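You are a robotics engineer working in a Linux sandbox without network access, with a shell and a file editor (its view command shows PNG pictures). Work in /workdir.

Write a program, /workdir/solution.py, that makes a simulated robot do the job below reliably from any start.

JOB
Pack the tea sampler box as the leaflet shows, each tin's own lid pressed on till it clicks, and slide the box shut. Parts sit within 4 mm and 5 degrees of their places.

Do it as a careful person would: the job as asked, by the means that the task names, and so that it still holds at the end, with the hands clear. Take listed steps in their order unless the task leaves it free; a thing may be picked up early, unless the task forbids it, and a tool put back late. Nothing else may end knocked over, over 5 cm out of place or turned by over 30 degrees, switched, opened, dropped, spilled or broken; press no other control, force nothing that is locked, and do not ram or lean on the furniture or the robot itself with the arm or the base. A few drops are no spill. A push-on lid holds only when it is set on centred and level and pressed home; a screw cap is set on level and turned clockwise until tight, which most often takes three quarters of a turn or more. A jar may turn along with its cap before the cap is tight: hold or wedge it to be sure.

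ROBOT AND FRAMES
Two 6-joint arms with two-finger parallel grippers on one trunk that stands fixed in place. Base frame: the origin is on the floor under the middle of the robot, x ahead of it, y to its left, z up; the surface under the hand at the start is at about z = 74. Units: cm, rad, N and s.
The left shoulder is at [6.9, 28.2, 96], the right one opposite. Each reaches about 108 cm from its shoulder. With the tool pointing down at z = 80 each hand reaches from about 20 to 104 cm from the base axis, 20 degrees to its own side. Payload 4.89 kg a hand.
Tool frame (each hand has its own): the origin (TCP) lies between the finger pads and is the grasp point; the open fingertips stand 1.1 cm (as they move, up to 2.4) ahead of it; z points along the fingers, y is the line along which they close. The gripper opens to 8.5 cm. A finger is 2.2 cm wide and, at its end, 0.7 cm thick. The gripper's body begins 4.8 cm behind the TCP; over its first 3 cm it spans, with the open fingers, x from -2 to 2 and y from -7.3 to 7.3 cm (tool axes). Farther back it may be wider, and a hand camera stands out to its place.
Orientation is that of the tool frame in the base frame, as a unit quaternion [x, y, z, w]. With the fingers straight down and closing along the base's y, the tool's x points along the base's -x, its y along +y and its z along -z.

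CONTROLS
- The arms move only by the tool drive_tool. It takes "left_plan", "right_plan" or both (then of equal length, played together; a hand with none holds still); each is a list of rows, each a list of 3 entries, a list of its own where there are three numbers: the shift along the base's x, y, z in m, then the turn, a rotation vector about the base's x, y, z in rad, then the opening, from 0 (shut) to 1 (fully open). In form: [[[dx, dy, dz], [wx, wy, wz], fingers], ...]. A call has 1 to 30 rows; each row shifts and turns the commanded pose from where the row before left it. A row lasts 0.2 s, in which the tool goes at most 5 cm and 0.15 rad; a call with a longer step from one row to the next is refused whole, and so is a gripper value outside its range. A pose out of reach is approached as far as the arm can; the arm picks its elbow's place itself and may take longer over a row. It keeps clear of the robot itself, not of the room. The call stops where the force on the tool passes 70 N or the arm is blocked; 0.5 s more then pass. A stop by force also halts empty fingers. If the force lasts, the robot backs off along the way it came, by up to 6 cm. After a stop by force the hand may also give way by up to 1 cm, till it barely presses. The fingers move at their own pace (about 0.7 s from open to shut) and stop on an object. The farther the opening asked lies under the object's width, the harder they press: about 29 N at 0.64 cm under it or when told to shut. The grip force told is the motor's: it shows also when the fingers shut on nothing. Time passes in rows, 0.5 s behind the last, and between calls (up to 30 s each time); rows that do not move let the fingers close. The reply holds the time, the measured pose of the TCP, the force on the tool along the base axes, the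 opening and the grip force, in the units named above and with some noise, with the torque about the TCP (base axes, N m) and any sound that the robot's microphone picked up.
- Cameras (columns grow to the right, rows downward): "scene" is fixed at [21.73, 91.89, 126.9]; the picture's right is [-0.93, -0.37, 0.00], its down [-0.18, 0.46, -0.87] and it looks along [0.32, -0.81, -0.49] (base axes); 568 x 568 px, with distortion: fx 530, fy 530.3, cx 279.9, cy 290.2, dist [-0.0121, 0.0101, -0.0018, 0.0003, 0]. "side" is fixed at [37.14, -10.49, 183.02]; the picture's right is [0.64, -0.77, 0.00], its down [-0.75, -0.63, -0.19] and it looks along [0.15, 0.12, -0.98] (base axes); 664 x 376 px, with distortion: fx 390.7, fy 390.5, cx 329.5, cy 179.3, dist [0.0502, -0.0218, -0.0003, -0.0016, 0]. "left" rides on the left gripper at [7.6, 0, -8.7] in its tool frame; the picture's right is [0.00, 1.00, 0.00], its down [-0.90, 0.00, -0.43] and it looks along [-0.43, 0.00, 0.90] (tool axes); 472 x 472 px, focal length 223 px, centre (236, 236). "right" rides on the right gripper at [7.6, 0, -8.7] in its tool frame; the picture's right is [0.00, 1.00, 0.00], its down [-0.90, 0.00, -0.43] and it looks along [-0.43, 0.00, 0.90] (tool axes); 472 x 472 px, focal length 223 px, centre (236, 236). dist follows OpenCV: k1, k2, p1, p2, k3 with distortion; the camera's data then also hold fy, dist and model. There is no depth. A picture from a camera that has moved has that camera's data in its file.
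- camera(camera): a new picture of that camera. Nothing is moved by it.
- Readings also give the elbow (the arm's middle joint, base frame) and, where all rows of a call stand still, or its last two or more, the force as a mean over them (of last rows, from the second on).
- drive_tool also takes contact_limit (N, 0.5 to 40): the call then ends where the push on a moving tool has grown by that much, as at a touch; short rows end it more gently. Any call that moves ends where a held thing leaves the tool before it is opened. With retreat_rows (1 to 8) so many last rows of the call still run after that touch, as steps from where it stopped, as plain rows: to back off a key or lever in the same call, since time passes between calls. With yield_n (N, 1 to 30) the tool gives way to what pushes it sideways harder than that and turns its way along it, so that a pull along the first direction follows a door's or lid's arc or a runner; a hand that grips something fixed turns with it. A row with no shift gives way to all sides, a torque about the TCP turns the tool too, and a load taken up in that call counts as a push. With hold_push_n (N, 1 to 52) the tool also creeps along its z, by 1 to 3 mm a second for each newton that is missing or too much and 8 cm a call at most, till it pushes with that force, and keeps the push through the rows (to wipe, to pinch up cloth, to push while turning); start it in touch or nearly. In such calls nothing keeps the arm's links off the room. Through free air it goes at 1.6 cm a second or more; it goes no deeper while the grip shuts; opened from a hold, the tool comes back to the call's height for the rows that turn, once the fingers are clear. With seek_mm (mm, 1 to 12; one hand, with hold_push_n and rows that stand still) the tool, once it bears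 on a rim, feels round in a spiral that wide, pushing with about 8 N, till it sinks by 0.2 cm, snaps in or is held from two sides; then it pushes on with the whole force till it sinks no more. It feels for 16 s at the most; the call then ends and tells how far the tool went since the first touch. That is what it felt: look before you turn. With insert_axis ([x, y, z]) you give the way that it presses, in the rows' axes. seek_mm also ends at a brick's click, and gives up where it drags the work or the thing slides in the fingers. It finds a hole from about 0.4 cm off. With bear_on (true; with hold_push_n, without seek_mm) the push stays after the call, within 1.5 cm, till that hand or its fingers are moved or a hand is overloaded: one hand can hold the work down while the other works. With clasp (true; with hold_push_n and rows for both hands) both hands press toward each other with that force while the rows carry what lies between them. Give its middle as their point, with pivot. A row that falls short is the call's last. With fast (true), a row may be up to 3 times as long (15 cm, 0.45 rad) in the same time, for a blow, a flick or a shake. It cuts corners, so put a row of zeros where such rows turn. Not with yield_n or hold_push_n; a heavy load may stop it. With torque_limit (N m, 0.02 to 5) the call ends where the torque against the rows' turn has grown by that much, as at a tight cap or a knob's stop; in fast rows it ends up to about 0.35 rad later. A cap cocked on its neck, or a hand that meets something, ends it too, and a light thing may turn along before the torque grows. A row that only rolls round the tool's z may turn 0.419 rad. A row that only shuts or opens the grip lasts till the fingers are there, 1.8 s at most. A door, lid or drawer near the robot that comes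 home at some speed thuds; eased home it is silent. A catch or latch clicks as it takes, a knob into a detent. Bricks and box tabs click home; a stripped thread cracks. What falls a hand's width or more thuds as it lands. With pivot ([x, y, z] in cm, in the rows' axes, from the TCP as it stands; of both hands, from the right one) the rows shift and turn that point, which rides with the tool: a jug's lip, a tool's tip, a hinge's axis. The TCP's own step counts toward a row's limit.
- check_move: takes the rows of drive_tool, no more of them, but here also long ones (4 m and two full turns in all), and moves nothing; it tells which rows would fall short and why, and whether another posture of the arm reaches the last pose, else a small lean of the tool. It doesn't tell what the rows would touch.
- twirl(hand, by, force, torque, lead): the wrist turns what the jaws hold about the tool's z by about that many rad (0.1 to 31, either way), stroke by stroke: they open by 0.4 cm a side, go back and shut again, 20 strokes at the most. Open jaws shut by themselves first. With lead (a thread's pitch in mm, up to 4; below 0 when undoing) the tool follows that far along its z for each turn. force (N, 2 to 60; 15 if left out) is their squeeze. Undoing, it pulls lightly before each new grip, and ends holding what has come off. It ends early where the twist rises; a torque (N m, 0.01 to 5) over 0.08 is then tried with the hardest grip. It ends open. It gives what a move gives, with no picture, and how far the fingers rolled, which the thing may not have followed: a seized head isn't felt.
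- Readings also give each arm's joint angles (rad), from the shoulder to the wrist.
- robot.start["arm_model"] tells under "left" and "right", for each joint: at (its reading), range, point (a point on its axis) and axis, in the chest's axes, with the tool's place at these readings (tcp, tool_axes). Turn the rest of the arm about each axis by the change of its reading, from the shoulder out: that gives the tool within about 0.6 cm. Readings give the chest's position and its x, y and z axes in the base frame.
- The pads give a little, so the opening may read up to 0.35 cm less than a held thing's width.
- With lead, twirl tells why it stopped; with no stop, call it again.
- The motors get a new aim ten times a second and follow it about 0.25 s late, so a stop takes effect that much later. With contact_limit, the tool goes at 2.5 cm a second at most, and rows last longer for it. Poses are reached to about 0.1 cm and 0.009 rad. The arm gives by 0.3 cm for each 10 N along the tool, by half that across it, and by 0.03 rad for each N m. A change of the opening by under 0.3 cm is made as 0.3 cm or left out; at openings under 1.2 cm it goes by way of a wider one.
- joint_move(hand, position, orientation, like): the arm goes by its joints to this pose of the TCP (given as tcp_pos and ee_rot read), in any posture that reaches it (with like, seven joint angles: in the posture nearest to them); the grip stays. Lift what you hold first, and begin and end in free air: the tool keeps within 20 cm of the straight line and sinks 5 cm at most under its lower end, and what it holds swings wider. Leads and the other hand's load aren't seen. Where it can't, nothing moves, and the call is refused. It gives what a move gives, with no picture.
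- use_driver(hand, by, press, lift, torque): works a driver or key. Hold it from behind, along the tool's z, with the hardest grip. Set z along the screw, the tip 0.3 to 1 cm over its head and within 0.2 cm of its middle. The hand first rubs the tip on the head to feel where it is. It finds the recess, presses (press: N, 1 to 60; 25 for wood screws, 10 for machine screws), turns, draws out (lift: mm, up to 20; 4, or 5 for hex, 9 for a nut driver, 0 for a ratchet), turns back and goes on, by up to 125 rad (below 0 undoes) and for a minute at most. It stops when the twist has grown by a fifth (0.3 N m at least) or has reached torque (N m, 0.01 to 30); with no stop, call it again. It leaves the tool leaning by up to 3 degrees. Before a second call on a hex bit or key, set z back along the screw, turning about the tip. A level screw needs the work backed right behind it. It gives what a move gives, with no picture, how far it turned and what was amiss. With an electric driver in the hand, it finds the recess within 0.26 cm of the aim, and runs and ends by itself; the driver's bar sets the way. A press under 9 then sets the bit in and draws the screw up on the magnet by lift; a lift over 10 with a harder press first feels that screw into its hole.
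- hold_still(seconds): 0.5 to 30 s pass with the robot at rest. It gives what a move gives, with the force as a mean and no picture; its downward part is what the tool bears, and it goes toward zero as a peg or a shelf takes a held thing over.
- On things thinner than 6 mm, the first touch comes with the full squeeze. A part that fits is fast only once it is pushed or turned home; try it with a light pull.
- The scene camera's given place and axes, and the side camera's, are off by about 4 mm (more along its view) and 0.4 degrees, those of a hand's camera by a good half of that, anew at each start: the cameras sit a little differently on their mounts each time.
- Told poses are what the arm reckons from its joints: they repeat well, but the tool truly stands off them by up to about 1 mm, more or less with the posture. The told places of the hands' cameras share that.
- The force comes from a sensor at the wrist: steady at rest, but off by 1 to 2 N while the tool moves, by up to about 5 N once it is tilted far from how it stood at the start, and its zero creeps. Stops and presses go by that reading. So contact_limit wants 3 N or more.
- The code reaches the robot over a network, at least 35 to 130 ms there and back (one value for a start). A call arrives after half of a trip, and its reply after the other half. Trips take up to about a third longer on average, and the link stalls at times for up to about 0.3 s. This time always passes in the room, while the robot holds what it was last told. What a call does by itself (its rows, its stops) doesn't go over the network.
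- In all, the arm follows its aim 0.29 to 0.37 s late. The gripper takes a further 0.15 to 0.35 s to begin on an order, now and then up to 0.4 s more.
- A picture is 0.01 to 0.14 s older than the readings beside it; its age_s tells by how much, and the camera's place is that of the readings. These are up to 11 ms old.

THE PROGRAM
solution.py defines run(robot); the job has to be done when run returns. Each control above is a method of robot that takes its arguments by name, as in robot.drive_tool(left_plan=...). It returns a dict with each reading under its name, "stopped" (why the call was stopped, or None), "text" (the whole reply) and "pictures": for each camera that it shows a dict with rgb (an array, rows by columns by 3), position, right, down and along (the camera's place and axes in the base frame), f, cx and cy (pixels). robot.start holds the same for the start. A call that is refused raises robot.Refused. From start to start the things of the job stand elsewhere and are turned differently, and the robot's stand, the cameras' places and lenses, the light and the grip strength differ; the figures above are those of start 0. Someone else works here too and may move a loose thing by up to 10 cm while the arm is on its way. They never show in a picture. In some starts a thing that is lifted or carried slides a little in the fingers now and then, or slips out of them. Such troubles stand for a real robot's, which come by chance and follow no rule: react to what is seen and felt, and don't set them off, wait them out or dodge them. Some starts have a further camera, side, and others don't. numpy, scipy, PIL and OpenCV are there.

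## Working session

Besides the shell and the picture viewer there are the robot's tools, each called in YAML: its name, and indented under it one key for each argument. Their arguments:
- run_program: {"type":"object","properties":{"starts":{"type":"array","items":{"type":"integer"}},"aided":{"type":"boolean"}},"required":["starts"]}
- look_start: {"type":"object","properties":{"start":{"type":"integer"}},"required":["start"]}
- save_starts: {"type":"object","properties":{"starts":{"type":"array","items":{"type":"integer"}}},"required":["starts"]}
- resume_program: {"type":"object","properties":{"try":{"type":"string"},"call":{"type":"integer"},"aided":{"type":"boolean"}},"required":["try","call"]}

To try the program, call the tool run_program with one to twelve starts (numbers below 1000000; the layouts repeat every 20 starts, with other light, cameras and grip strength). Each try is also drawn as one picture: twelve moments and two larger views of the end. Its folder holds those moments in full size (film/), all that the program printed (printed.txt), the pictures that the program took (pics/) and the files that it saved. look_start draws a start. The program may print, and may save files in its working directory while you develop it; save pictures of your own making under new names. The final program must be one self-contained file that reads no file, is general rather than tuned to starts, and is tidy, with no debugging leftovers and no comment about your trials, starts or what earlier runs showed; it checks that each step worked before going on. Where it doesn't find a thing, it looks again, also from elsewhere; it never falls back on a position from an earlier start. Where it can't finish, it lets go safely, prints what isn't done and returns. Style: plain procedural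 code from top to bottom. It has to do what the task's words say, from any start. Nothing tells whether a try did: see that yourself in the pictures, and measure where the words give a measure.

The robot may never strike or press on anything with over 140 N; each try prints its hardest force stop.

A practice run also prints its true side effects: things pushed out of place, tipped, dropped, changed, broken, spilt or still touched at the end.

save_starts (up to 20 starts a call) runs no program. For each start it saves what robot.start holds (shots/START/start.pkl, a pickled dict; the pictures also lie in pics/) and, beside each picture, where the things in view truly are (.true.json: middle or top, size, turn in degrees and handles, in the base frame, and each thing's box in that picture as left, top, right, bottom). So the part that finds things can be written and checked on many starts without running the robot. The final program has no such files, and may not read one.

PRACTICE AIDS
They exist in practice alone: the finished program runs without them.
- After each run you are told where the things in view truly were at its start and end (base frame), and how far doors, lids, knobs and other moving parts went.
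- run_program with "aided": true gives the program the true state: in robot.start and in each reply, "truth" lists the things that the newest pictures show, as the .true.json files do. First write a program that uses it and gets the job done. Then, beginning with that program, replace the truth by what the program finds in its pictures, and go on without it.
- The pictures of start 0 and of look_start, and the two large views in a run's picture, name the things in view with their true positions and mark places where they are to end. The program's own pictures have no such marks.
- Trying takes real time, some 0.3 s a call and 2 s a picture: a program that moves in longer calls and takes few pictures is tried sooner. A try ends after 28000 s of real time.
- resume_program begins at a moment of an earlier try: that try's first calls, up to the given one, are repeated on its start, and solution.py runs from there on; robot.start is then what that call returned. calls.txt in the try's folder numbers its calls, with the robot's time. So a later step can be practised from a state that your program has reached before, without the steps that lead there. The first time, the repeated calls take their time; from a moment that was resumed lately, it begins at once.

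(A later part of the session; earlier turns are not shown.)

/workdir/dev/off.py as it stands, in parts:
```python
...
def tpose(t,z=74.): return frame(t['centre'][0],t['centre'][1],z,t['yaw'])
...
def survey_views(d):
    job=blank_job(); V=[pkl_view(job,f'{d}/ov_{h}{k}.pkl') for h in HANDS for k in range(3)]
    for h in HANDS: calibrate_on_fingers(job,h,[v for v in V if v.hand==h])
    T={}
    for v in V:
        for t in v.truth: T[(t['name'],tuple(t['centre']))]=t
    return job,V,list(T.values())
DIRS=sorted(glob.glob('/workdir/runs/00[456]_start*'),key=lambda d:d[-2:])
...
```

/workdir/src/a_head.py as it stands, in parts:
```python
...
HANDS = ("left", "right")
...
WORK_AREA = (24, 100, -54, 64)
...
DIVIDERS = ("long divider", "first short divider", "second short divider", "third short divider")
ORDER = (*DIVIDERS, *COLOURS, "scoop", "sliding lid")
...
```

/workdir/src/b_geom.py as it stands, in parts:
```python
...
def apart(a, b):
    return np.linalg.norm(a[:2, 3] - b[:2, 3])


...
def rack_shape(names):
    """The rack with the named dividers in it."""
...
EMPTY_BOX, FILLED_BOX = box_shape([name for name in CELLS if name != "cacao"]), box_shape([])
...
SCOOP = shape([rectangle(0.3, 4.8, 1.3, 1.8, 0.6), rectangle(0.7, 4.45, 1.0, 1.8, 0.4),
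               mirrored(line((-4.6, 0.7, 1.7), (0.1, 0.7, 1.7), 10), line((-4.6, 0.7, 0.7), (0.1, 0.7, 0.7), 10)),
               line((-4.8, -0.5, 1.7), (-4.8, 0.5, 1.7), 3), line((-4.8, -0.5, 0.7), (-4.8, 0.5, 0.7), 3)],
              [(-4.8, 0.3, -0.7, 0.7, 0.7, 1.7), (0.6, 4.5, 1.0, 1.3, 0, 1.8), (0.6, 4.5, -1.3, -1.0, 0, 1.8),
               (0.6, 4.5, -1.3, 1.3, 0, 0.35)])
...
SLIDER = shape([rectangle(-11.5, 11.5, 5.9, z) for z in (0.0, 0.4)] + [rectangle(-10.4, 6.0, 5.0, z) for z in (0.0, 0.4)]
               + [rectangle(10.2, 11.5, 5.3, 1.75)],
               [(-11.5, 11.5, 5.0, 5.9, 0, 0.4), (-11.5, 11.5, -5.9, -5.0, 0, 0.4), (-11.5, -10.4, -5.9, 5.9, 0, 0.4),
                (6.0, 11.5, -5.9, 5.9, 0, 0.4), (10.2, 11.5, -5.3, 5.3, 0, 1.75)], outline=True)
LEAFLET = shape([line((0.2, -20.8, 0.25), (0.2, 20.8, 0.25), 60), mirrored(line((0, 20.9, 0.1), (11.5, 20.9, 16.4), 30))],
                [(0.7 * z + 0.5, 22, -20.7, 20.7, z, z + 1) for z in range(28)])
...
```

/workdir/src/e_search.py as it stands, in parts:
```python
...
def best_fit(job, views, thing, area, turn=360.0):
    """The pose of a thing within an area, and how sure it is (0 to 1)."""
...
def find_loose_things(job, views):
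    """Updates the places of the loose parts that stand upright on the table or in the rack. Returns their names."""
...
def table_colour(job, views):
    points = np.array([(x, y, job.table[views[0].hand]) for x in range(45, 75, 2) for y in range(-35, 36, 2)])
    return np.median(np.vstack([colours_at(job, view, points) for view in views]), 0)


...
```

```bash
cd /workdir; cat src/g_steps.py src/h_run.py
```

```text
# ---------------------------------------------------------------- putting in

def tool_for(job, grip, x=0.0, y=0.0, height=0.0, yaw=0.0):
    """The tool's pose with the held part above its seat, shifted along the box's axes and turned."""
    return job.box @ frame(x, y, height) @ grip.seat @ frame(yaw=yaw) @ inverse(grip.pose)


def measure_grip(job, grip, view):
    """Notes how the part has slid between the pads, if it has."""
    thing, believed = PARTS[grip.name].seen, view.tool @ grip.pose
    slides = [inverse(grip.pose) @ frame(x, 0, z, pitch=pitch) @ grip.pose
              for x, z, pitch in product((0, -0.5, 0.5), (0, 0.5), (0, -7, 7))]
    pose, support = fit(job, [view], thing, believed, [0.3, 0.1, 0.3, 0.01, 0.04, 0.002], (5, 3, 1.5))
    if support < 0.8:
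        pose, support = fit_widely(job, [view], thing, believed, [0.3, 0.1, 0.3, 0.01, 0.06, 0.002], slides)
    if support < 0.5:
        raise Trouble(f"the {grip.name} is not held as it should be")
    x, _, z, _, pitch, _ = twist(believed, pose)
    if abs(x) < 0.25 and abs(z) < 0.33 and abs(pitch) < 0.035:
        pose = fit(job, [view], thing, believed, [0.2, 0, 0, 0, 0, 0], (4, 2.5, 1.5))[0]
    grip.pose = inverse(view.tool) @ pose


def present(job, grip):
    """Carries the held part to above its seat and measures it and the box there."""
    travel(job, grip.hand, tool_for(job, grip, height=CLEAR_HEIGHT - grip.seat[2, 3]))
    rest(job, grip.hand)
    view = take(job, grip.hand)
    measure_grip(job, grip, view)
    if not refind_box(job, [view], [(view.tool @ grip.pose, PARTS[grip.name].seen)]):
        raise Trouble("the box is not where it was")


def lower(job, grip, aims, height, slack, limit=5.0):
    """Lowers the part to this height above its seat; where it catches, it tries the next of the aims."""
    hand = grip.hand
    for x, y in aims:
        level = tool_pose(job, hand)[2, 3] - tool_for(job, grip)[2, 3]
        if (x, y) != aims[0]:
            feel(job, hand, tool_for(job, grip, x, y, level + 0.25), step=0.2)
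        if feel(job, hand, tool_for(job, grip, x, y, height), limit=limit, step=0.3) <= slack:
            return True
        play(job, hand, [raised(job.aim[hand], 0.25)])
    return False


def spiral(step, x=0.0, y=0.0):
    return [(x, y)] + [(x + a, y + b) for a, b, _ in circle(step, 0, 8)[[0, 4, 2, 6, 1, 5, 3, 7], :3]]


def insert_long_divider(job, grip):
    """Its end passes the box's end wall at a distance, then goes down between the ribs."""
    hand = grip.hand
    settle(job, hand, tool_for(job, grip, 0.25, 0, 6.0), 0.08)
    if feel(job, hand, tool_for(job, grip, 0.25, 0, 3.4)):
        return False
    settle(job, hand, tool_for(job, grip, 0, 0, 3.3))
    return lower(job, grip, spiral(0.1), -0.3, 0.6, 6.0)


def insert_short_divider(job, grip):
    """It passes between the box's rims askew, then turns square and goes down into its slots."""
    hand = grip.hand
    settle(job, hand, tool_for(job, grip, 0, 0, 6.0, 18), 0.08)
    if feel(job, hand, tool_for(job, grip, 0, 0, 4.0, 18)) or feel(job, hand, tool_for(job, grip, 0, 0, 4.0), limit=6.0):
        return False
    settle(job, hand, tool_for(job, grip, 0, 0, 3.9))
    return lower(job, grip, spiral(0.1), -0.3, 0.6, 6.0)


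def lowest(job, grip):
    """How near to its seat a tin or cap can be held before the fingertips meet the dividers."""
    tips = apply(tool_for(job, grip), (0, 0, tip_length(grip.width)))[2] - job.box[2, 3]
    return max(0.05, FLOOR + DIVIDER_HEIGHT + 0.15 - tips)


def insert_tin(job, grip):
    settle(job, grip.hand, tool_for(job, grip, height=RIM - FLOOR + 0.5), 0.08)
    return lower(job, grip, spiral(0.2), lowest(job, grip), 0.4, 4.0)


def insert_cap(job, grip):
    """It passes the box's rim above the middle of its cell, then goes over the neck of its tin."""
    hand = grip.hand
    x, y = np.clip((job.packed[grip.name[:-3] + "tin"] - grip.seat)[:2, 3], -0.22, 0.22)
    settle(job, hand, tool_for(job, grip, x / 2, y / 2, RIM - CAP_SEAT + 0.4), 0.06)
    if feel(job, hand, tool_for(job, grip, x / 2, y / 2, 1.3), tool_for(job, grip, x, y, 1.15), step=0.3):
        return False
    return lower(job, grip, spiral(0.17, x, y), lowest(job, grip), 0.15, 4.0)


def insert_scoop(job, grip):
    settle(job, grip.hand, tool_for(job, grip, height=6.0), 0.06)
    return lower(job, grip, [(0, 0), (-0.15, 0), (0, 0.2), (0, -0.2)], 0.03, 0.3, 4.0)


def look_over(job, hand, name):
    """Measures the part that was just put in, and the open tins."""
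    part, level = PARTS[name], job.table[hand] + 15.0
    if part.kind == "lid":
        view = look(job, hand, viewpoint(apply(job.box, (2, 0, RIM)), 19, heading(job.aim[hand])))
    else:
        view = look(job, hand, tool_at(*job.aim[hand][:2, 3], level, heading(job.aim[hand])))
    refind_box(job, [view], [(job.loose[name], part.seen)])
    seat = min(part.seats, key=lambda seat: abs(twist(job.box @ seat, job.loose[name])[5]))
    covers, spread = [(job.box, FILLED_BOX)], [0.3, 0.3, 0.2, 0.02, 0.02, 0.03 * (name not in COLOURS)]
    offsets = [frame(0.4), frame(-0.4), frame(y=0.4), frame(y=-0.4), frame(z=0.5)]
    pose, support = fit_widely(job, [view], part.seen, job.box @ seat, spread, offsets, covers)
    if support < 0.55:
        raise Trouble(f"the {name} is not seen in its place")
    job.loose[name] = pose
    for tin in job.packed:
        if tin.endswith("tin") and tin[:-3] + "cap" not in (name, *job.packed):
            pose, support = fit(job, [view], TIN, job.box @ job.packed[tin], [0.3, 0.3, 0, 0, 0, 0], covers=covers)
            if support > 0.85 and len(edges_in_sight(job, view, TIN, pose, covers)) > 32:
                job.packed[tin] = inverse(job.box) @ pose


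def in_place(job, name):
    part, (sideways, height, tilt, yaw) = PARTS[name], TOLERANCES[PARTS[name].kind]
    offsets = [inverse(job.box @ seat) @ job.loose[name] for seat in part.seats]
    return any(np.hypot(*(apply(offset, part.middle) - part.middle)[:2]) < sideways and abs(offset[2, 3]) < height
               and tilt_of(offset) < tilt and abs(yaw_of(offset)) <= yaw for offset in offsets)


def press_cap(job, name):
    """Presses a cap with the shut fingers until it clicks, or lies so low that it must have clicked already."""
    hand = "right" if job.parked["left"] else "left"
    home = tool_at(*job.loose[name][:2, 3], job.table[hand] + CAP_SEAT + CAP_HEIGHT + tip_length(0), heading(job.aim[hand]))
    set_fingers(job, hand, 0.0)
    travel(job, hand, raised(home, 1.6))
    high = feel(job, hand, raised(home, -0.5), step=0.25) - 0.5
    job.clicked = False
    for limit in (35.0, 40.0) if -0.3 < high < 0.65 else ():
        feel(job, hand, raised(home, -1.8), limit=limit, step=0.2)
        if job.clicked:
            break
        play(job, hand, [raised(home, 0.4), raised(home, 0.8)])
        high = feel(job, hand, raised(home, -0.5), step=0.15) - 0.5
    play(job, hand, route(job, hand, [raised(home, 5.0)], 1.5))
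    if not job.clicked and not -0.3 < high < 0.07:
        raise Trouble(f"the {name} does not click on")


# ---------------------------------------------------------------- the sliding lid

def lid_at(box, nose, height=0.0, dip=0.0):
    """The lid's pose with its nose so far along the box and above the ledge, dipping by so many degrees."""
    return box @ frame(nose, 0, LEDGE + height, pitch=-dip) @ frame(LID_HALF)


def easier_tool(job, hand, tools):
    return min(tools, key=lambda tool: strain(hand, tool) - leaflet_gap(job, apply(tool, bulk(job, hand))))


def insert_lid(job, grip):
    """One hand slides the lid in, nose first; the other watches how it lies and then backs the box."""
    hand, helper = grip.hand, OTHER[grip.hand]

    def tool(*place):
        return lid_at(job.box, *place) @ inverse(grip.pose)

    travel(job, hand, tool(BOX_END + 1.0, CLEAR_HEIGHT - LEDGE))
    job.fingers[helper], mouth = FULL_OPENING, apply(job.box, (BOX_END, 0, RIM))
    sides = [viewpoint(mouth, 19, yaw_of(job.box) + turn, 25) for turn in (65, -65)]
    views = [look(job, helper, pose) for pose in (easier_tool(job, helper, sides), viewpoint(mouth, 19, yaw_of(job.box), 25))]
    held = tool_pose(job, hand) @ grip.pose
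    droops = [frame(11, pitch=pitch, roll=roll) @ frame(-11) for pitch in (0, -2, -4) for roll in (0, -5, 5)]
    lid, support = fit_widely(job, views, SLIDER, held, [0.15, 0.3, 0.3, 0.03, 0.03, 0.01], droops)
    if not refind_box(job, views, [(lid, SLIDER)]) or support < 0.55:
        raise Trouble("cannot measure how the sliding lid lies to the box")
    grip.pose = inverse(tool_pose(job, hand)) @ lid

    job.fingers[helper] = 3.0
    stop = easier_tool(job, helper, [job.box @ tool_at(-BOX_END - 1.15, 0, 5.0, yaw) for yaw in (0, 180)])
    back = frame(*(job.box[:3, 0] * -1.2))
    travel(job, helper, raised(back @ stop, 2.0))
    feel(job, helper, back @ stop, stop, limit=3.0)

    settle(job, hand, tool(BOX_END + 0.6, 0.5, 1.0))
    entered = not (feel(job, hand, tool(11.25, 0.5, 1.0), tool(11.25, -0.1, 1.0), tool(9.5, -0.1, 1.0), limit=8.0, step=0.25)
                   or feel(job, hand, tool(7.0, 0.05), tool(-3.0, 0.05), limit=10.0, step=0.5))
    if entered:
        job.grips[hand], job.loose[grip.name] = None, job.box @ grip.seat
        slack = (set_fingers(job, hand, grip.width + 1.2) - grip.width) / 2
        feel(job, hand, tool(LID_SEAT - LID_HALF - slack - 0.7, 0.05), limit=10.0, step=0.4)
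        play(job, hand, [frame(*(job.box[:3, 0] * slack)) @ job.aim[hand]])
    else:
        level = tool_pose(job, hand)[2, 3] - tool(0.0)[2, 3]
        play(job, hand, route(job, hand, [tool(BOX_END + 1.0, level)], 0.5))
    move(job, helper, back @ job.aim[helper], step=1.0)
    park(job, helper)
    return entered


def turn_for_lid(job):
    """By how much the box has to be turned for the lid to get in past the leaflet."""
    def lid_room(turn):
        lid = lid_at(job.box @ frame(yaw=turn), BOX_END + 1.0)
        hand = max(leaflet_gap(job, apply(lid @ hold, hand_shape(2.0).edges[:, :3])) for hold in PARTS["sliding lid"].holds)
        return min(hand, leaflet_gap(job, apply(lid, SLIDER.edges[:, :3])))

    def swing_room(turn):
        others = [(pose, thing) for pose, thing in things(job) if pose is not job.box and not over_box(job, pose)]
        walls = rectangle(-BOX_END, BOX_END, 6.4, 0.2)[:, :3]
        return gap(np.vstack([apply(job.box @ frame(yaw=part), walls) for part in np.linspace(0, turn, 12)]), others)

    if lid_room(0) > 1.3:
        return 0
    turns = [turn for turn in range(-130, 131, 5) if lid_room(turn) > 2.5]
    return min(turns, key=lambda turn: abs(turn) + 100 * max(0.0, 0.7 - swing_room(turn)), default=0)


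def turn_box(job, turn):
    """Drags the box round its middle, by the wall at its open end or by the bar of the shut lid."""
    x, tips, width = (LID_SEAT + 10.85, LEDGE + 0.55, 1.35) if "sliding lid" in job.packed else (BOX_END - 0.4, 3.4, 0.8)
    hand, goal = hand_for(job, job.box @ frame(yaw=turn / 2) @ frame(30.0)), yaw_of(job.box) + turn
    hold = min((tool_at(x, 0, tips + tip_length(width), yaw) for yaw in (90, -90)),
               key=lambda hold: max(strain(hand, job.box @ frame(yaw=part) @ hold) for part in np.linspace(0, turn, 12)))
    job.fingers[hand] = width + 1.2
    for _ in range(3):
        view = look(job, hand, viewpoint(apply(job.box, (0, 0, RIM)), 22, heading(job.box @ hold)))
        if not refind_box(job, [view]) and not find_box(job, [view], around(job.box, 8)):
            raise Trouble("the box is not where it was")
        turn = wrap(goal - yaw_of(job.box))
        if abs(turn) < 3:
            return
        travel(job, hand, raised(job.box @ hold, 3.0))
        if feel(job, hand, job.box @ hold) < 0.5 and set_fingers(job, hand, 0.0) > width / 2:
            play(job, hand, [job.box @ frame(yaw=part) @ hold for part in np.linspace(0, turn, int(abs(turn) / 2) + 2)],
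                 contact_limit=25.0)
            job.box = job.box @ frame(yaw=wrap(heading(job.aim[hand]) - heading(job.box @ hold)))
        let_go(job, hand, 1.2)


# ---------------------------------------------------------------- the job

INSERTS = {"long": insert_long_divider, "short": insert_short_divider, "tin": insert_tin, "cap": insert_cap,
           "scoop": insert_scoop, "lid": insert_lid}


def put_in(job, grip):
    kind = PARTS[grip.name].kind
    for _ in range(3):
        if kind != "lid":
            present(job, grip)
        if INSERTS[kind](job, grip):
            let_go(job, grip.hand, 1.2 if grip.name in DIVIDERS else 0.45)
            look_over(job, grip.hand, grip.name)
            return
    raise Trouble(f"the {grip.name} does not go in")


def pack(job, name):
    """Brings one part to its seat. If it slips, is moved or ends up askew, it is looked for and taken again."""
    for _ in range(8):
        if name in job.lost:
            relocate(job, name)
        try:
            if not in_place(job, name):
                put_in(job, fetch(job, name))
            if not in_place(job, name):
                raise Trouble(f"the {name} does not sit right")
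            if PARTS[name].kind == "cap":
                press_cap(job, name)
            job.packed[name] = inverse(job.box) @ job.loose.pop(name)
            return
        except Trouble as trouble:
            print(f"Trying again: {trouble}.")
            job.lost.add(name)
            tidy_up(job, free_hands)
    raise Trouble(f"cannot pack the {name}")


def tidy_up(job, step, *details):
    """Does a step whose failure must not end the job."""
    try:
        step(job, *details)
    except (Trouble, job.robot.Refused) as trouble:
        print(f"While tidying up: {trouble}.")


def shut_box(job):
    turn = turn_for_lid(job)
    if turn:
        turn_box(job, turn)
    pack(job, "sliding lid")
    if abs(turn) > 20:
        turn_box(job, -turn)


def begin(robot):
    job = SimpleNamespace(robot=robot, now=robot.start, clicked=False, box=None, rack=None, leaflet=None, grey={},
                          table=dict.fromkeys(HANDS, 74.0), fingers=dict.fromkeys(HANDS, FULL_OPENING),
                          grips=dict.fromkeys(HANDS), parked=dict.fromkeys(HANDS, False),
                          loose=dict.fromkeys(ORDER), lost=set(ORDER), packed={})
    job.aim = {hand: tool_pose(job, hand) for hand in HANDS}
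    job.told_mount = {hand: inverse(job.aim[hand]) @ camera_pose(robot.start["pictures"][hand]) for hand in HANDS}
    job.mount = dict(job.told_mount)
    return job


def run(robot):
    job = begin(robot)
    try:
        survey(job, [0.0, -6.0, 5.0])
        for hand in HANDS:
            calibrate(job, hand)
        for name in ORDER[:-1]:
            pack(job, name)
        shut_box(job)
    except (Trouble, robot.Refused) as trouble:
        print(f"Giving up: {trouble}.")
        tidy_up(job, free_hands)
    for hand in HANDS:
        tidy_up(job, park, hand)
    missing = [name for name in ORDER if name not in job.packed]
    print("Not packed: " + ", ".join(missing) + "." if missing else "The box is packed and shut.")
```

```bash
cd /workdir; cat dev/trace.py dev/off.py dev/show.py t8.py; ls runs; ls runs/011*/ | head -30
```

```text
# ================= development tracing (not part of the final program)
import pickle, sys, time, base64, zlib, traceback
np.set_printoptions(precision=2, suppress=True, linewidth=200)
DEV = SimpleNamespace(calls=0, job=None, fits=[], drops={}, log=[], finds=[], armed=None)
def say(*a): DEV.log.append(' '.join(map(str, a)))
class Counting:
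    def __init__(s, r): s.r = r; s.start = r.start; s.Refused = r.Refused
    def __getattr__(s, k):
        f = getattr(s.r, k)
        def g(**kw):
            DEV.calls += 1; j = DEV.job
            h = 'left' if 'left_plan' in kw or kw.get('hand') == 'left' else 'right'
            cut = None
            if k == 'drive_tool' and DEV.armed and j.grips[h] and 'contact_limit' not in kw and len(kw[h + '_plan']) > 5:
                rows = kw[h + '_plan']; cut = max(1, min(len(rows) - 1, int(DEV.armed * len(rows)) - 2)); DEV.armed = None
                j.fingers[h] = j.grips[h].width + 0.7
                rows = (rows + [[[0, 0, 0], [0, 0, 0], 0]] * 3)[:min(30, cut + 4)]
                kw[h + '_plan'] = rows[:cut] + [[a, b, j.fingers[h] / FULL_OPENING] for a, b, _ in rows[cut:]]
            out = f(**kw)
            if cut: out['stopped'] = 'TEST DROP: the held thing left the tool'
            if k != 'camera':
                lim = kw.get('contact_limit')
                if lim or out['stopped'] or out.get('heard'):
                    p = np.array(out[h + '_tcp_pos']); q = apply(inverse(j.box), p) if j and j.box is not None else p
                    say(f"  #{DEV.calls} {h[0]} lim {lim} box{q} F{np.array(out[h + '_ft_force'])} w{out[h + '_gripper_width']} {(out['stopped'] or '').replace('the force on the tool changed by as much as was asked', 'TOUCH').replace('stopped in ', '').split('; the commanded')[0][:200]} {out.get('heard') or ''}")
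            return out
        return g
_begin = begin
def begin(robot):
    DEV.job = _begin(Counting(robot)); return DEV.job
_take = take
def take(job, hand):
    v = _take(job, hand); v.call = DEV.calls; return v
def _name(th):
    return next((k for k, v in globals().items() if v is th), 'other')
def _logged(fn):
    def g(job, views, thing, pose, *a, **k):
        p, s = fn(job, views, thing, pose, *a, **k); who = sys._getframe(1).f_code.co_name
        if who not in ('fit_widely', 'best_fit', 'find_askew', '<listcomp>') and not (who == 'look_over' and fn is _fit):
            d = twist(pose, p); d[3:] *= 57.3
            for v in views: DEV.fits.append((v.call, v.hand, _name(thing), pose, p, s, v.width, job.mount[v.hand], job.told_mount[v.hand]))
            say(f"  #{views[-1].call} {who} {_name(thing)} {s:.2f} {d}")
        return p, s
    return g
_fit = fit; fit = _logged(fit); fit_widely = _logged(fit_widely)
def _state(job): return {k: v for k, v in vars(job).items() if k not in ('robot', 'now')}
def _traced(name):
    f = globals()[name]
    def g(job, *a, **k):
        words = [x for x in a if isinstance(x, (str, int, float))]
        if name in STEPS_SAVED:
            pickle.dump(_state(job), open(f'state_{DEV.calls}.pkl', 'wb')); say(f"#{DEV.calls} t={job.now['clock']:.0f} {name} {words}")
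        if name == 'find_askew':
            pickle.dump((_state(job), [SimpleNamespace(**{**vars(v), 'rgb': v.rgb.astype(np.float16)}) for v in a[0]], a[1], a[2]), open(f'find_{DEV.calls}.pkl', 'wb'))
        if name == 'put_in' and DEV.drops.get(a[0].name): DEV.armed = DEV.drops[a[0].name].pop(0)
        t = time.time()
        try: out = f(job, *a, **k)
        except Trouble as e:
            if not hasattr(e, 'told'): say(f"  #{DEV.calls} TROUBLE in {name}: {e}"); e.told = 1
            raise
        if name == 'find_askew': say(f"  #{DEV.calls} found {time.time() - t:.0f}s", None if out is None else f"base{apply(out, PARTS[a[1]].middle)} box{apply(inverse(job.box) @ out, PARTS[a[1]].middle)} tilt {tilt_of(out):.0f} yaw {yaw_of(out):.0f}")
        if name == 'pinches_on': say(f"  pinches {len(out)} {time.time() - t:.0f}s", out and f"best {out[0][0]:.2f} w{out[0][2]}")
        if name == 'plan_handover': say(f"  handover {time.time() - t:.0f}s", out and f"ease {out[0][0]:.2f} w{out[0][2]} pinch at {out[0][1][:3, 3]} z {out[0][1][:3, 2]} meet {out[3][:3, 3]}")
        if name == 'set_fingers' and job.fingers[a[0]] < out - 0.15: say(f"  #{DEV.calls} {a[0][0]} fingers {a[1]:.2f} -> {out} grip {job.now[a[0] + '_grip_force']}")
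        if name == 'survey': say('  box', job.box[:3, 3], round(yaw_of(job.box), 1), 'lost', job.lost)
        if name == 'turn_for_lid': say('  turn', out)
        return out
    globals()[name] = g
STEPS_SAVED = ['survey', 'pack', 'relocate', 'shut_box', 'turn_box', 'fetch_askew', 'insert_lid']
for _k in STEPS_SAVED + ['set_fingers', 'find_askew', 'put_in', 'fetch', 'press_cap', 'pinches_on', 'plan_handover', 'turn_for_lid', 'free_hands']: _traced(_k)
INSERTS['lid'] = insert_lid
_run = run
def run(robot):
    try:
        (resumed if 'resumed' in globals() else _run)(robot)
    except Exception:
        print(traceback.format_exc()[-1200:])
    pickle.dump(DEV.fits, open('fits.pkl', 'wb')); open('log.txt', 'w').write('\n'.join(DEV.log) + '\n')
    print('calls', DEV.calls, 'clock', DEV.job.now['clock'])
def restore(robot, blob, calls):
    job = SimpleNamespace(robot=Counting(robot), now=robot.start, **pickle.loads(zlib.decompress(base64.b64decode(blob))))
    DEV.job = job; DEV.calls = calls; return job
# offline helpers: load the sources and turn saved pictures into views
import glob,pickle,json,sys,os
exec(''.join(open(f).read() for f in sorted(glob.glob('/workdir/src/*.py'))))
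def blank_job():
    return SimpleNamespace(mount={},told_mount={},table={h:74. for h in HANDS},now={},box=None,leaflet=None)
def pkl_view(job,f):
    p,r,t=pickle.load(open(f,'rb')); h='left' if '_left' in f else 'right'
    job.now=r
    if h not in job.mount:
        job.told_mount[h]=inverse(tool_pose(job,h))@camera_pose(p); job.mount[h]=job.told_mount[h].copy()
    job.robot=SimpleNamespace(camera=lambda camera:{'pictures':{h:p}})
    v=take(job,h); v.truth=t; return v
def tpose(t,z=74.): return frame(t['centre'][0],t['centre'][1],z,t['yaw'])
def draw(job,view,items,scale=2,crop=None,gam=0.7):
    im=(255*(np.clip(view.rgb[:,:,::-1],0,255)/255)**gam).astype(np.uint8); x0,y0,x1,y1=crop or (0,0,472,400)
    im=cv2.resize(im[y0:y1,x0:x1],None,fx=scale,fy=scale,interpolation=cv2.INTER_CUBIC)
    for k,(th,pose) in enumerate(items):
        e=edges_in_sight(job,view,th,pose)
        for a in (pixels(view,apply(inverse(eye(job,view))@pose,e[:,:3]))-[x0,y0]+.5)*scale-.5:
            cv2.circle(im,(int(a[0]*4),int(a[1]*4)),3,[(0,255,0),(255,0,255),(255,255,0),(0,0,255)][k%4],-1,cv2.LINE_AA,2)
    return im
def sheet(ims,cols,out='/workdir/v/a.png'):
    H=max(i.shape[0] for i in ims);W=max(i.shape[1] for i in ims)
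    ims=[cv2.copyMakeBorder(i,0,H-i.shape[0],0,W-i.shape[1],0) for i in ims]
    while len(ims)%cols: ims.append(np.zeros_like(ims[0]))
    cv2.imwrite(out,np.vstack([np.hstack(ims[i:i+cols]) for i in range(0,len(ims),cols)]))
def survey_views(d):
    job=blank_job(); V=[pkl_view(job,f'{d}/ov_{h}{k}.pkl') for h in HANDS for k in range(3)]
    for h in HANDS: calibrate_on_fingers(job,h,[v for v in V if v.hand==h])
    T={}
    for v in V:
        for t in v.truth: T[(t['name'],tuple(t['centre']))]=t
    return job,V,list(T.values())
DIRS=sorted(glob.glob('/workdir/runs/00[456]_start*'),key=lambda d:d[-2:])
np.set_printoptions(linewidth=200,precision=3,suppress=True)
def run_views(run):
    """job, function call->view, fits"""
    d=glob.glob(f'/workdir/runs/{run}*')[0]; F=pickle.load(open(d+'/fits.pkl','rb'))
    cams=[int(l.split()[0]) for l in open(d+'/calls.txt') if l.strip().endswith('camera')]
    files=sorted((f for f in glob.glob(d+'/pics/*.png') if not os.path.basename(f).startswith('000')),key=lambda f:int(os.path.basename(f).split('_')[0]))
    PIC=dict(zip(cams[::-1],files[::-1]))
    st=pickle.load(open(max(glob.glob(d+'/state_*.pkl'),key=lambda f:int(f.split('_')[-1][:-4])),'rb'))
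    job=SimpleNamespace(**st)
    def view(c,w=None):
        f=PIC[c]; h=f[:-4].split('_')[-1]; p=json.load(open(f[:-4]+'.json')); p['rgb']=cv2.imread(f)[:,:,::-1]
        job.now={h+'_gripper_width':w or next((x[6] for x in F if x[0]==c),8.53)}
        job.robot=SimpleNamespace(camera=lambda camera:{'pictures':{h:p}}); return take(job,h)
    return job,view,F
# show.py run call[,call...] [scale] : pictures with the fitted shapes
exec(open('/workdir/dev/off.py').read())
d=glob.glob(f'/workdir/runs/{sys.argv[1]}*')[0]; F=pickle.load(open(d+'/fits.pkl','rb')) if os.path.exists(d+'/fits.pkl') else []
sc=float(sys.argv[3]) if len(sys.argv)>3 else 1.5
crop=tuple(map(int,sys.argv[4].split(','))) if len(sys.argv)>4 else (66,40,406,380)
ims=[]
cams=[int(l.split()[0]) for l in open(d+'/calls.txt') if l.strip().endswith('camera')]
files=sorted((f for f in glob.glob(d+'/pics/*.png') if not os.path.basename(f).startswith('000')),key=lambda f:int(os.path.basename(f).split('_')[0]))
PIC=dict(zip(cams[::-1],files[::-1]))
for c in map(int,sys.argv[2].split(',')):
    f=PIC[c]; h=f[:-4].split('_')[-1]; p=json.load(open(f[:-4]+'.json')); p['rgb']=cv2.imread(f)[:,:,::-1]
    L=[x for x in F if x[0]==c]; best={}
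    for x in L:
        if x[2] in globals() and (x[2] not in best or x[5]>best[x[2]][5]): best[x[2]]=x
    job=blank_job(); job.told_mount[h]=L[0][8] if L else np.eye(4); job.mount[h]=L[0][7] if L else np.eye(4); job.now={h+'_gripper_width':L[0][6] if L else 8}
    job.robot=SimpleNamespace(camera=lambda camera:{'pictures':{h:p}}); v=take(job,h); v.rgb=p['rgb'].astype(np.float32)
    im=draw(job,v,[(globals()[k],x[4]) for k,x in best.items()],sc,crop); cv2.putText(im,str(c),(4,16),0,.55,(0,0,255),2); ims.append(im)
sheet(ims,min(len(ims),int(os.environ.get('COLS',3))))
exec(open('dev/off.py').read())
for d in DIRS[int(sys.argv[1])::2]:
    job,V,T=survey_views(d)
    job.grey={h:table_colour(job,[v for v in V if v.hand==h]) for h in HANDS}
    job.box,sb=best_fit(job,V,EMPTY_BOX,WORK_AREA)
    lf,sl=best_fit(job,V,LEAFLET,(job.box[0,3],100,-40,40))
    job.loose=dict.fromkeys([*DIVIDERS,*COLOURS,'scoop','sliding lid'])
    find_loose_things(job,V)
    err=[]
    for t in T:
        n=t['name'].replace('caddy ','')
        if n.endswith(' lid') and n!='sliding lid': n=n[:-3]+'cap'
        if n in job.loose: err.append((99 if job.loose[n] is None else round(apart(job.loose[n],tpose(t)),2),n))
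    print(d[-2:],round(sb,2),'leaflet',round(sl,2),lf[:2,3].round(1),round(yaw_of(lf)),apply(inverse(job.box),lf[:3,3]).round(1),max(err),[n for n,p in job.loose.items() if p is None],[job.loose[n+' cap'][:2,3].round().tolist() for n in ('blue pea','fennel','cacao') if job.loose[n+' cap'] is not None],flush=True)
002_start0
003_start0
004_start21
004_start24
005_start20
005_start22
005_start23
005_start25
005_start26
005_start27
005_start28
005_start29
005_start30
006_start31
006_start32
006_start33
006_start34
006_start35
006_start36
006_start37
006_start38
006_start39
007_start0
008_start0
009_start0
010_start0
011_start0
011_start2
011_start3
011_start4
runs/011_start0/:
calls.txt
film
film.png
fits.pkl
pics
printed.txt
solution.py
state_0.pkl
state_123.pkl
state_137.pkl
state_149.pkl
state_165.pkl
state_177.pkl
state_193.pkl
state_209.pkl
state_233.pkl
state_256.pkl
state_26.pkl
state_276.pkl
state_303.pkl
state_330.pkl
state_355.pkl
state_373.pkl
state_39.pkl
state_51.pkl
state_74.pkl
state_87.pkl
state_97.pkl
```

```bash
cd /workdir; sed -i 's/box=None,leaflet=None)/box=None,leaflet=None,rack=None,lost=set(ORDER),packed={},grey={})/' dev/off.py
cat > t8.py <<'E'
exec(open('dev/off.py').read())
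import time
for d in DIRS[int(sys.argv[1])::2]:
    t0=time.time()
    job,V,T=survey_views(d)
    job.grey={h:table_colour(job,[v for v in V if v.hand==h]) for h in HANDS}
    job.box,sb=best_fit(job,V,EMPTY_BOX,WORK_AREA)
    lf,sl=best_fit(job,V,LEAFLET,(job.box[0,3],100,-45,45))
    job.loose=dict.fromkeys(ORDER)
    rk,sr=best_fit(job,V,rack_shape(DIVIDERS),WORK_AREA)
    ss=[round(best_fit(job,V,s,WORK_AREA)[1],2) for s in (SCOOP,SLIDER)]
    find_loose_things(job,V)
    err=[]
    for t in T:
        n=t['name'].replace('caddy ','')
        if n.endswith(' lid') and n!='sliding lid': n=n[:-3]+'cap'
        if n in job.loose: err.append((99 if job.loose[n] is None else round(apart(job.loose[n],tpose(t)),2),n))
    print(d[-2:],round(sb,2),'leaflet',round(sl,2),'rack',round(sr,2),ss,max(err),len(err),[n for n,p in job.loose.items() if p is None],round(time.time()-t0),flush=True)
E
export OMP_NUM_THREADS=1; (python3 t8.py 0 > v/o0.txt 2>&1 & python3 t8.py 1 > v/o1.txt 2>&1; wait); cat v/o0.txt v/o1.txt | sort
```

```text
20 0.73 leaflet 0.78 rack 0.67 [np.float32(0.62), np.float32(0.79)] (np.float64(0.36), 'rooibos cap') 12 [] 10
21 0.59 leaflet 0.72 rack 0.63 [np.float32(0.59), np.float32(0.75)] (np.float64(0.57), 'mint cap') 12 [] 10
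22 0.63 leaflet 0.78 rack 0.61 [np.float32(0.63), np.float32(0.79)] (np.float64(0.42), 'mint tin') 12 [] 10
23 0.76 leaflet 0.79 rack 0.65 [np.float32(0.65), np.float32(0.78)] (np.float64(0.41), 'cacao tin') 12 [] 10
24 0.69 leaflet 0.74 rack 0.66 [np.float32(0.61), np.float32(0.7)] (np.float64(0.42), 'mint cap') 12 [] 10
25 0.77 leaflet 0.83 rack 0.65 [np.float32(0.61), np.float32(0.8)] (np.float64(0.36), 'hibiscus tin') 12 [] 10
26 0.61 leaflet 0.71 rack 0.67 [np.float32(0.63), np.float32(0.78)] (np.float64(0.41), 'mint cap') 12 [] 10
27 0.77 leaflet 0.8 rack 0.66 [np.float32(0.62), np.float32(0.79)] (np.float64(0.41), 'rooibos cap') 12 [] 10
28 0.64 leaflet 0.65 rack 0.65 [np.float32(0.66), np.float32(0.68)] (np.float64(0.32), 'hibiscus tin') 12 [] 10
29 0.74 leaflet 0.83 rack 0.65 [np.float32(0.58), np.float32(0.83)] (np.float64(0.36), 'rooibos tin') 12 [] 9
30 0.73 leaflet 0.86 rack 0.63 [np.float32(0.68), np.float32(0.85)] (np.float64(0.3), 'rooibos cap') 12 [] 10
31 0.73 leaflet 0.82 rack 0.65 [np.float32(0.64), np.float32(0.82)] (np.float64(0.28), 'hibiscus cap') 12 [] 10
32 0.7 leaflet 0.75 rack 0.67 [np.float32(0.61), np.float32(0.76)] (np.float64(0.4), 'rooibos cap') 12 [] 9
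33 0.71 leaflet 0.82 rack 0.64 [np.float32(0.57), np.float32(0.82)] (np.float64(0.36), 'rooibos cap') 12 [] 9
34 0.65 leaflet 0.83 rack 0.64 [np.float32(0.62), np.float32(0.8)] (np.float64(0.32), 'cacao tin') 12 [] 9
35 0.76 leaflet 0.71 rack 0.64 [np.float32(0.67), np.float32(0.8)] (np.float64(0.36), 'hibiscus cap') 12 [] 9
36 0.76 leaflet 0.75 rack 0.66 [np.float32(0.61), np.float32(0.85)] (np.float64(0.36), 'rooibos cap') 12 [] 10
37 0.71 leaflet 0.61 rack 0.65 [np.float32(0.65), np.float32(0.76)] (np.float64(0.32), 'mint tin') 12 [] 9
38 0.72 leaflet 0.81 rack 0.67 [np.float32(0.65), np.float32(0.81)] (np.float64(0.3), 'mint tin') 12 [] 9
39 0.78 leaflet 0.8 rack 0.67 [np.float32(0.63), np.float32(0.86)] (np.float64(0.22), 'rooibos cap') 12 [] 9
```

run_program:
  starts: [2]

```text
start 2: the program ran to its end; ended at 380 s after 267 calls; force stops 0; side effects: sampler short3 is still touched; picture: runs/012_start2/film.png
truly, at the start (base frame, cm): sampler box middle [62.1, -3.2, 77.1], turned -91.0 degrees; long divider middle [52.8, -33.6, 76.4], turned -100.0 degrees; short divider middle [41.0, -31.5, 76.4], turned -100.0 degrees; short divider middle [44.9, -32.2, 76.4], turned -100.0 degrees; short divider middle [48.9, -32.8, 76.4], turned -100.0 degrees; rooibos tin middle [63.0, 20.2, 75.9], turned -47.0 degrees; mint tin middle [73.7, 24.8, 75.9], turned 90.0 degrees; hibiscus tin middle [74.4, 4.9, 75.9], turned 38.0 degrees; blue pea tin middle [62.1, 30.2, 75.9], turned -59.0 degrees; fennel tin middle [82.1, 25.1, 75.9], turned -3.0 degrees; cacao tin middle [46.1, 16.7, 75.9], turned 70.0 degrees; caddy scoop middle [63.9, -22.2, 74.9], turned 115.0 degrees; sliding lid middle [46.1, -7.4, 74.9], turned -83.0 degrees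; rooibos lid middle [49.4, 28.5, 74.6], turned -80.0 degrees; mint lid middle [38.2, 16.7, 74.6], turned -111.0 degrees; hibiscus lid middle [38.7, 24.7, 74.6], turned 123.0 degrees
truly, at the end (base frame, cm): sampler box middle [61.6, -3.0, 77.1], turned -91.0 degrees; long divider middle [61.6, -1.3, 76.4], turned -91.0 degrees; short divider middle [41.0, -31.5, 76.4], turned -100.0 degrees; short divider middle [45.0, -32.2, 76.4], turned -100.0 degrees; short divider middle [74.0, -20.2, 85.1], turned -2.0 degrees; rooibos tin middle [63.0, 20.2, 75.9], turned -47.0 degrees; mint tin middle [73.7, 24.8, 75.9], turned 90.0 degrees; hibiscus tin middle [74.4, 4.9, 75.9], turned 38.0 degrees; blue pea tin middle [62.1, 30.2, 75.9], turned -59.0 degrees; fennel tin middle [82.1, 25.1, 75.9], turned -3.0 degrees; cacao tin middle [46.1, 16.7, 75.9], turned 70.0 degrees; caddy scoop middle [63.9, -22.2, 74.9], turned 115.0 degrees; sliding lid middle [46.1, -7.4, 74.9], turned -83.0 degrees; rooibos lid middle [49.4, 28.5, 74.6], turned -80.0 degrees; mint lid middle [38.2, 16.7, 74.6], turned -111.0 degrees; hibiscus lid middle [38.7, 24.7, 74.6], turned 123.0 degrees
Trying again: the first short divider does not sit right.
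Trying again: the first short divider does not go in.
While tidying up: the left hand cannot reach its goal.
Traceback (most recent call last):
  File "solution.py", line 1579, in run
    (resumed if 'resumed' in globals() else _run)(robot)
    ~~~~~~~~~~~~~~~~~~~~~~~~~~~~~~~~~~~~~~~~~~~~~^^^^^^^
  File "solution.py", line 1494, in run
    pack(job, name)
    ~~~~^^^^^^^^^^^
  File "solution.py", line 1561, in g
    try: out = f(job, *a, **k)
               ~^^^^^^^^^^^^^^
  File "solution.py", line 1442, in pack
    relocate(job, name)
    ~~~~~~~~^^^^^^^^^^^
  File "solution.py", line 1561, in g
    try: out = f(job, *a, **k)
               ~^^^^^^^^^^^^^^
  File "solution.py", line 977, in relocate
    last = job.loose[name]
           ~~~~~~~~~^^^^^^
KeyError: 'first short divider'

calls 267 clock 379.8
```

```bash
cd /workdir; cat runs/012_start2/log.txt
```

```text
#0 t=0 survey []
  box [62.1  -3.07 74.  ] -91.1 lost set()
#52 t=80 pack ['long divider']
  #54 spot LONG 1.00 [ 0.02  0.03  0.    0.    0.   -0.04]
  #58 r lim 5.0 box[30.6  -8.62  5.05] F[ 0.3 -1.5  0.6] w1.97  
  #59 r fingers -0.40 -> 0.41 grip 30.0
  #60 r lim 10.0 box[30.64 -8.54  6.69] F[0.3 0.3 0.2] w0.41  
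  #63 measure_grip LONG 0.88 [ 0.04 -0.02  0.02 -0.23 -0.02  0.02]
  #63 measure_grip LONG 0.92 [ 0.04  0.    0.    0.   -0.    0.  ]
  #63 refind_box FILLED_BOX 0.99 [-0.03  0.02  0.    0.    0.   -0.02]
  #66 r lim 4.0 box[-1.56  0.11  8.35] F[ 0.2 -0.4  0.5] w0.41  
  #72 r lim 6.0 box[-1.74  0.04  5.02] F[ 0.1 -1.6  0.7] w0.41 row 13 (right hand): TOUCH 
  #77 refind_box FILLED_BOX 0.99 [-0.06 -0.    0.    0.    0.    0.03]
  #77 look_over LONG 0.99 [ 0.01 -0.01  0.05 -0.4  -0.21 -0.16]
#77 t=114 pack ['first short divider']
  #79 spot SHORT 1.00 [ 0.06 -0.06  0.    0.    0.   -0.07]
  #81 r lim 5.0 box[ 31.73 -12.91   5.04] F[ 0.7 -1.2  0.2] w1.89  
  #82 r fingers -0.40 -> 0.41 grip 29.8
  #83 r lim 10.0 box[ 31.71 -12.88   6.7 ] F[ 0.5 -0.4  0.1] w0.41  
  #86 measure_grip SHORT 1.00 [-0.16  0.    0.12 -0.14  0.71  0.  ]
  #86 measure_grip SHORT 0.92 [-0.04  0.    0.   -0.   -0.    0.  ]
  #86 refind_box FILLED_BOX 0.96 [ 0.01  0.    0.    0.    0.   -0.02]
  #90 r lim 4.0 box[-4.8  -1.65  9.05] F[0.5 0.2 0.9] w0.41  
  #91 r lim 6.0 box[-5.25 -1.68  9.04] F[ 1.3 -1.2  0.1] w0.41  
  #97 r lim 6.0 box[-5.34 -1.7   5.05] F[ 0.9 -0.7  0.4] w0.41 row 14 (right hand): TOUCH 
  #102 refind_box FILLED_BOX 0.96 [-0.04 -0.06  0.    0.    0.    0.24]
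  #102 look_over SHORT 1.00 [ 0.35  0.03  0.05 -0.02 -0.06 -0.04]
#102 t=148 relocate ['first short divider']
#102 t=148 survey []
  box [62.02 -2.89 74.11] -91.1 lost {'first short divider'}
  #143 refind_box FILLED_BOX 0.84 [0.08 0.02 0.   0.   0.   0.15]
  #143 found 5s base[62.77  2.36 76.53] box[-5.34  0.66  2.49] tilt 180 yaw -1
#143 t=206 fetch_askew ['right', 'first short divider']
  pinches 68 0s best 1.92 w0.4
  handover 0s ease 1.92 w0.4 pinch at [-2.9   0.   -0.91] z [0. 0. 1.] meet [ 68.   -34.8   97.95]
  #147 r lim 5.0 box[-5.36 -2.21  5.06] F[ 0.1 -0.2  0.5] w1.89  
  #148 r fingers -0.40 -> 0.41 grip 30.6
  #149 r lim 10.0 box[-5.31 -2.15  6.6 ] F[ 0.7 -0.4 -0.7] w0.41  
  #154 l lim 5.0 box[27.11  6.41 22.1 ] F[-4.3  1.1  6.8] w2.24  
  #155 l fingers -0.40 -> 0.41 grip 30.6
  #162 measure_grip SHORT 0.54 [-0.29  0.01 -0.08 -0.04  1.47 -0.  ]
  #162 measure_grip SHORT 1.00 [ 0.92  0.02  0.09  0.05 -3.3  -0.01]
  #162 refind_box FILLED_BOX 0.91 [-0.11  0.09  0.    0.    0.    0.06]
  #164 l lim 4.0 box[-4.62 -2.24  9.26] F[-0.3 -0.2  0.9] w0.41  
  #165 l lim 6.0 box[-5.34 -2.36  9.27] F[ 0.9 -0.9  0.8] w0.41  
  #169 l lim 6.0 box[-5.29 -2.43  6.77] F[-0.8 -0.3  1.8] w0.41 row 11 (left hand): TOUCH 
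  #171 l lim 4.0 box[-5.18 -2.35  7.13] F[-0.2  0.8  0.5] w0.41  
  #172 l lim 6.0 box[-5.21 -2.34  6.79] F[-0.7  0.6  1.1] w0.41 row 4 (left hand): TOUCH 
  #174 l lim 4.0 box[-5.38 -2.44  7.13] F[-0.5 -0.9  0.4] w0.41  
  #175 l lim 6.0 box[-5.4  -2.42  6.77] F[-0.7 -0.9  1.2] w0.41 row 4 (left hand): TOUCH 
  #177 l lim 4.0 box[-5.31 -2.3   7.13] F[-1.1 -0.4  0. ] w0.41  
  #178 l lim 6.0 box[-5.33 -2.26  6.76] F[-1.1 -0.1  1.6] w0.41 row 4 (left hand): TOUCH 
  #180 l lim 4.0 box[-5.33 -2.51  7.14] F[-1.   0.1 -0.2] w0.41  
  #181 l lim 6.0 box[-5.35 -2.49  6.77] F[-0.1  0.1  1.9] w0.41 row 4 (left hand): TOUCH 
  #183 l lim 4.0 box[-5.28 -2.33  7.14] F[-1.2  0.5  0.5] w0.41  
  #184 l lim 6.0 box[-5.27 -2.32  6.77] F[-0.8  0.   1.8] w0.41 row 4 (left hand): TOUCH 
  #186 l lim 4.0 box[-5.35 -2.43  7.19] F[ 0.7 -0.6 -0.2] w0.41  
  #187 l lim 6.0 box[-5.37 -2.44  6.76] F[-0.7 -0.7  1.7] w0.41 row 4 (left hand): TOUCH 
  #189 l lim 4.0 box[-5.34 -2.38  7.16] F[-2.1 -0.1  0.4] w0.41  
  #190 l lim 6.0 box[-5.38 -2.36  6.76] F[-0.9 -0.6  0.5] w0.41 row 4 (left hand): TOUCH 
  #192 l lim 4.0 box[-5.24 -2.43  7.14] F[0.  0.7 0.5] w0.41  
  #193 l lim 6.0 box[-5.22 -2.43  6.75] F[-0.2 -0.2  1.4] w0.41 row 4 (left hand): TOUCH 
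  #197 measure_grip SHORT 1.00 [ 0.08  0.    0.05  0.06 -1.38 -0.  ]
  #197 measure_grip SHORT 0.92 [-0.04 -0.    0.    0.    0.   -0.  ]
  #197 refind_box FILLED_BOX 0.94 [-0.01 -0.17  0.    0.    0.   -0.16]
  #199 l lim 4.0 box[-4.57 -2.23  9.26] F[-0.2  0.   1.2] w0.41  
  #200 l lim 6.0 box[-5.28 -2.31  9.25] F[ 0.2 -0.7  0.6] w0.41  
  #202 l lim 6.0 box[-5.28 -2.28  6.75] F[-1.2  0.3  2.4] w0.41 row 10 (left hand): TOUCH 
  #204 l lim 4.0 box[-5.22 -2.32  7.17] F[0.3 0.9 0.3] w0.41  
  #205 l lim 6.0 box[-5.24 -2.31  6.75] F[-0.3 -0.1  2. ] w0.41 row 4 (left hand): TOUCH 
  #207 l lim 4.0 box[-5.36 -2.34  7.17] F[ 0.3 -1.9  0. ] w0.41  
  #208 l lim 6.0 box[-5.4  -2.3   6.74] F[-1.1 -0.6  1.6] w0.41 row 4 (left hand): TOUCH 
  #210 l lim 4.0 box[-5.32 -2.25  7.3 ] F[-1.  -0.3  0.3] w0.41  
  #211 l lim 6.0 box[-5.33 -2.23  6.75] F[-1.2 -0.4  1.1] w0.41 row 4 (left hand): TOUCH 
  #213 l lim 4.0 box[-5.29 -2.37  7.13] F[0.2 0.4 0. ] w0.41  
  #214 l lim 6.0 box[-5.32 -2.38  6.73] F[-0.5 -0.4  1.2] w0.41 row 4 (left hand): TOUCH 
  #216 l lim 4.0 box[-5.25 -2.25  7.19] F[-1.6  0.2  0.6] w0.41  
  #217 l lim 6.0 box[-5.27 -2.23  6.75] F[-1.8  0.5  2.4] w0.41 row 5 (left hand): TOUCH 
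  #219 l lim 4.0 box[-5.36 -2.41  7.16] F[-0.4 -0.5  0.2] w0.41  
  #220 l lim 6.0 box[-5.34 -2.38  6.7 ] F[-0.4 -0.5  1.8] w0.41 row 5 (left hand): TOUCH 
  #222 l lim 4.0 box[-5.37 -2.28  7.12] F[-2.3 -0.5  1.1] w0.41  
  #223 l lim 6.0 box[-5.37 -2.27  6.7 ] F[-1.2 -0.5  1.9] w0.41 row 5 (left hand): TOUCH 
  #225 l lim 4.0 box[-5.26 -2.38  7.11] F[0.3 1.3 0.6] w0.41  
  #226 l lim 6.0 box[-5.25 -2.35  6.72] F[-0.7  0.2  2.1] w0.41 row 5 (left hand): TOUCH 
  #230 measure_grip SHORT 0.88 [ 0.12  0.01  0.06  0.08 -1.62 -0.01]
  #230 measure_grip SHORT 0.83 [ 0.1  0.   0.   0.   0.  -0. ]
  #230 refind_box FILLED_BOX 0.97 [ 0.02 -0.12  0.    0.    0.   -0.25]
  #232 l lim 4.0 box[-4.52 -2.26  9.22] F[-0.4 -0.7  1. ] w0.41  
  #233 l lim 6.0 box[-5.24 -2.4   9.25] F[ 0.9 -1.4  1. ] w0.41  
  #236 l lim 6.0 box[-5.32 -2.4   6.67] F[-0.6 -0.6  1.7] w0.41 row 11 (left hand): TOUCH 
  #238 l lim 4.0 box[-5.21 -2.48  7.14] F[-0.3  0.9  0.1] w0.41  
  #239 l lim 6.0 box[-5.24 -2.45  6.69] F[-0.4 -0.1  1.4] w0.41 row 5 (left hand): TOUCH 
  #241 l lim 4.0 box[-5.35 -2.47  7.1 ] F[-0.7 -0.9  0.1] w0.41  
  #242 l lim 6.0 box[-5.39 -2.41  6.67] F[-0.6 -1.   1.3] w0.41 row 5 (left hand): TOUCH 
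  #244 l lim 4.0 box[-5.33 -2.36  7.09] F[-1.3  0.4 -0.3] w0.41  
  #245 l lim 6.0 box[-5.36 -2.34  6.7 ] F[-0.9 -0.2  1.2] w0.41 row 5 (left hand): TOUCH 
  #247 l lim 4.0 box[-5.29 -2.55  7.11] F[0.9 0.4 0.1] w0.41  
  #248 l lim 6.0 box[-5.27 -2.53  6.69] F[-0.1  0.3  1.5] w0.41 row 5 (left hand): TOUCH 
  #250 l lim 4.0 box[-5.25 -2.45  7.09] F[-1.5  0.1 -0.1] w0.41  
  #251 l lim 6.0 box[-5.27 -2.38  6.68] F[-0.6 -0.1  2.2] w0.41 row 5 (left hand): TOUCH 
  #253 l lim 4.0 box[-5.31 -2.49  7.08] F[ 1.  -1.2  0.7] w0.41  
  #254 l lim 6.0 box[-5.31 -2.49  6.66] F[-0.7 -0.4  1.3] w0.41 row 4 (left hand): TOUCH 
  #256 l lim 4.0 box[-5.35 -2.43  7.12] F[-2.5 -1.   0.6] w0.41  
  #257 l lim 6.0 box[-5.39 -2.4   6.66] F[-1.6  0.1  0.9] w0.41 row 4 (left hand): TOUCH 
  #259 l lim 4.0 box[-5.22 -2.5   7.15] F[-0.6  1.3 -0.1] w0.41  
  #260 l lim 6.0 box[-5.21 -2.49  6.66] F[-1.6 -0.2  2.1] w0.41 row 4 (left hand): TOUCH 
  #261 TROUBLE in put_in: the first short divider does not go in
  #267 TROUBLE in free_hands: the left hand cannot reach its goal
#267 t=380 relocate ['first short divider']
```

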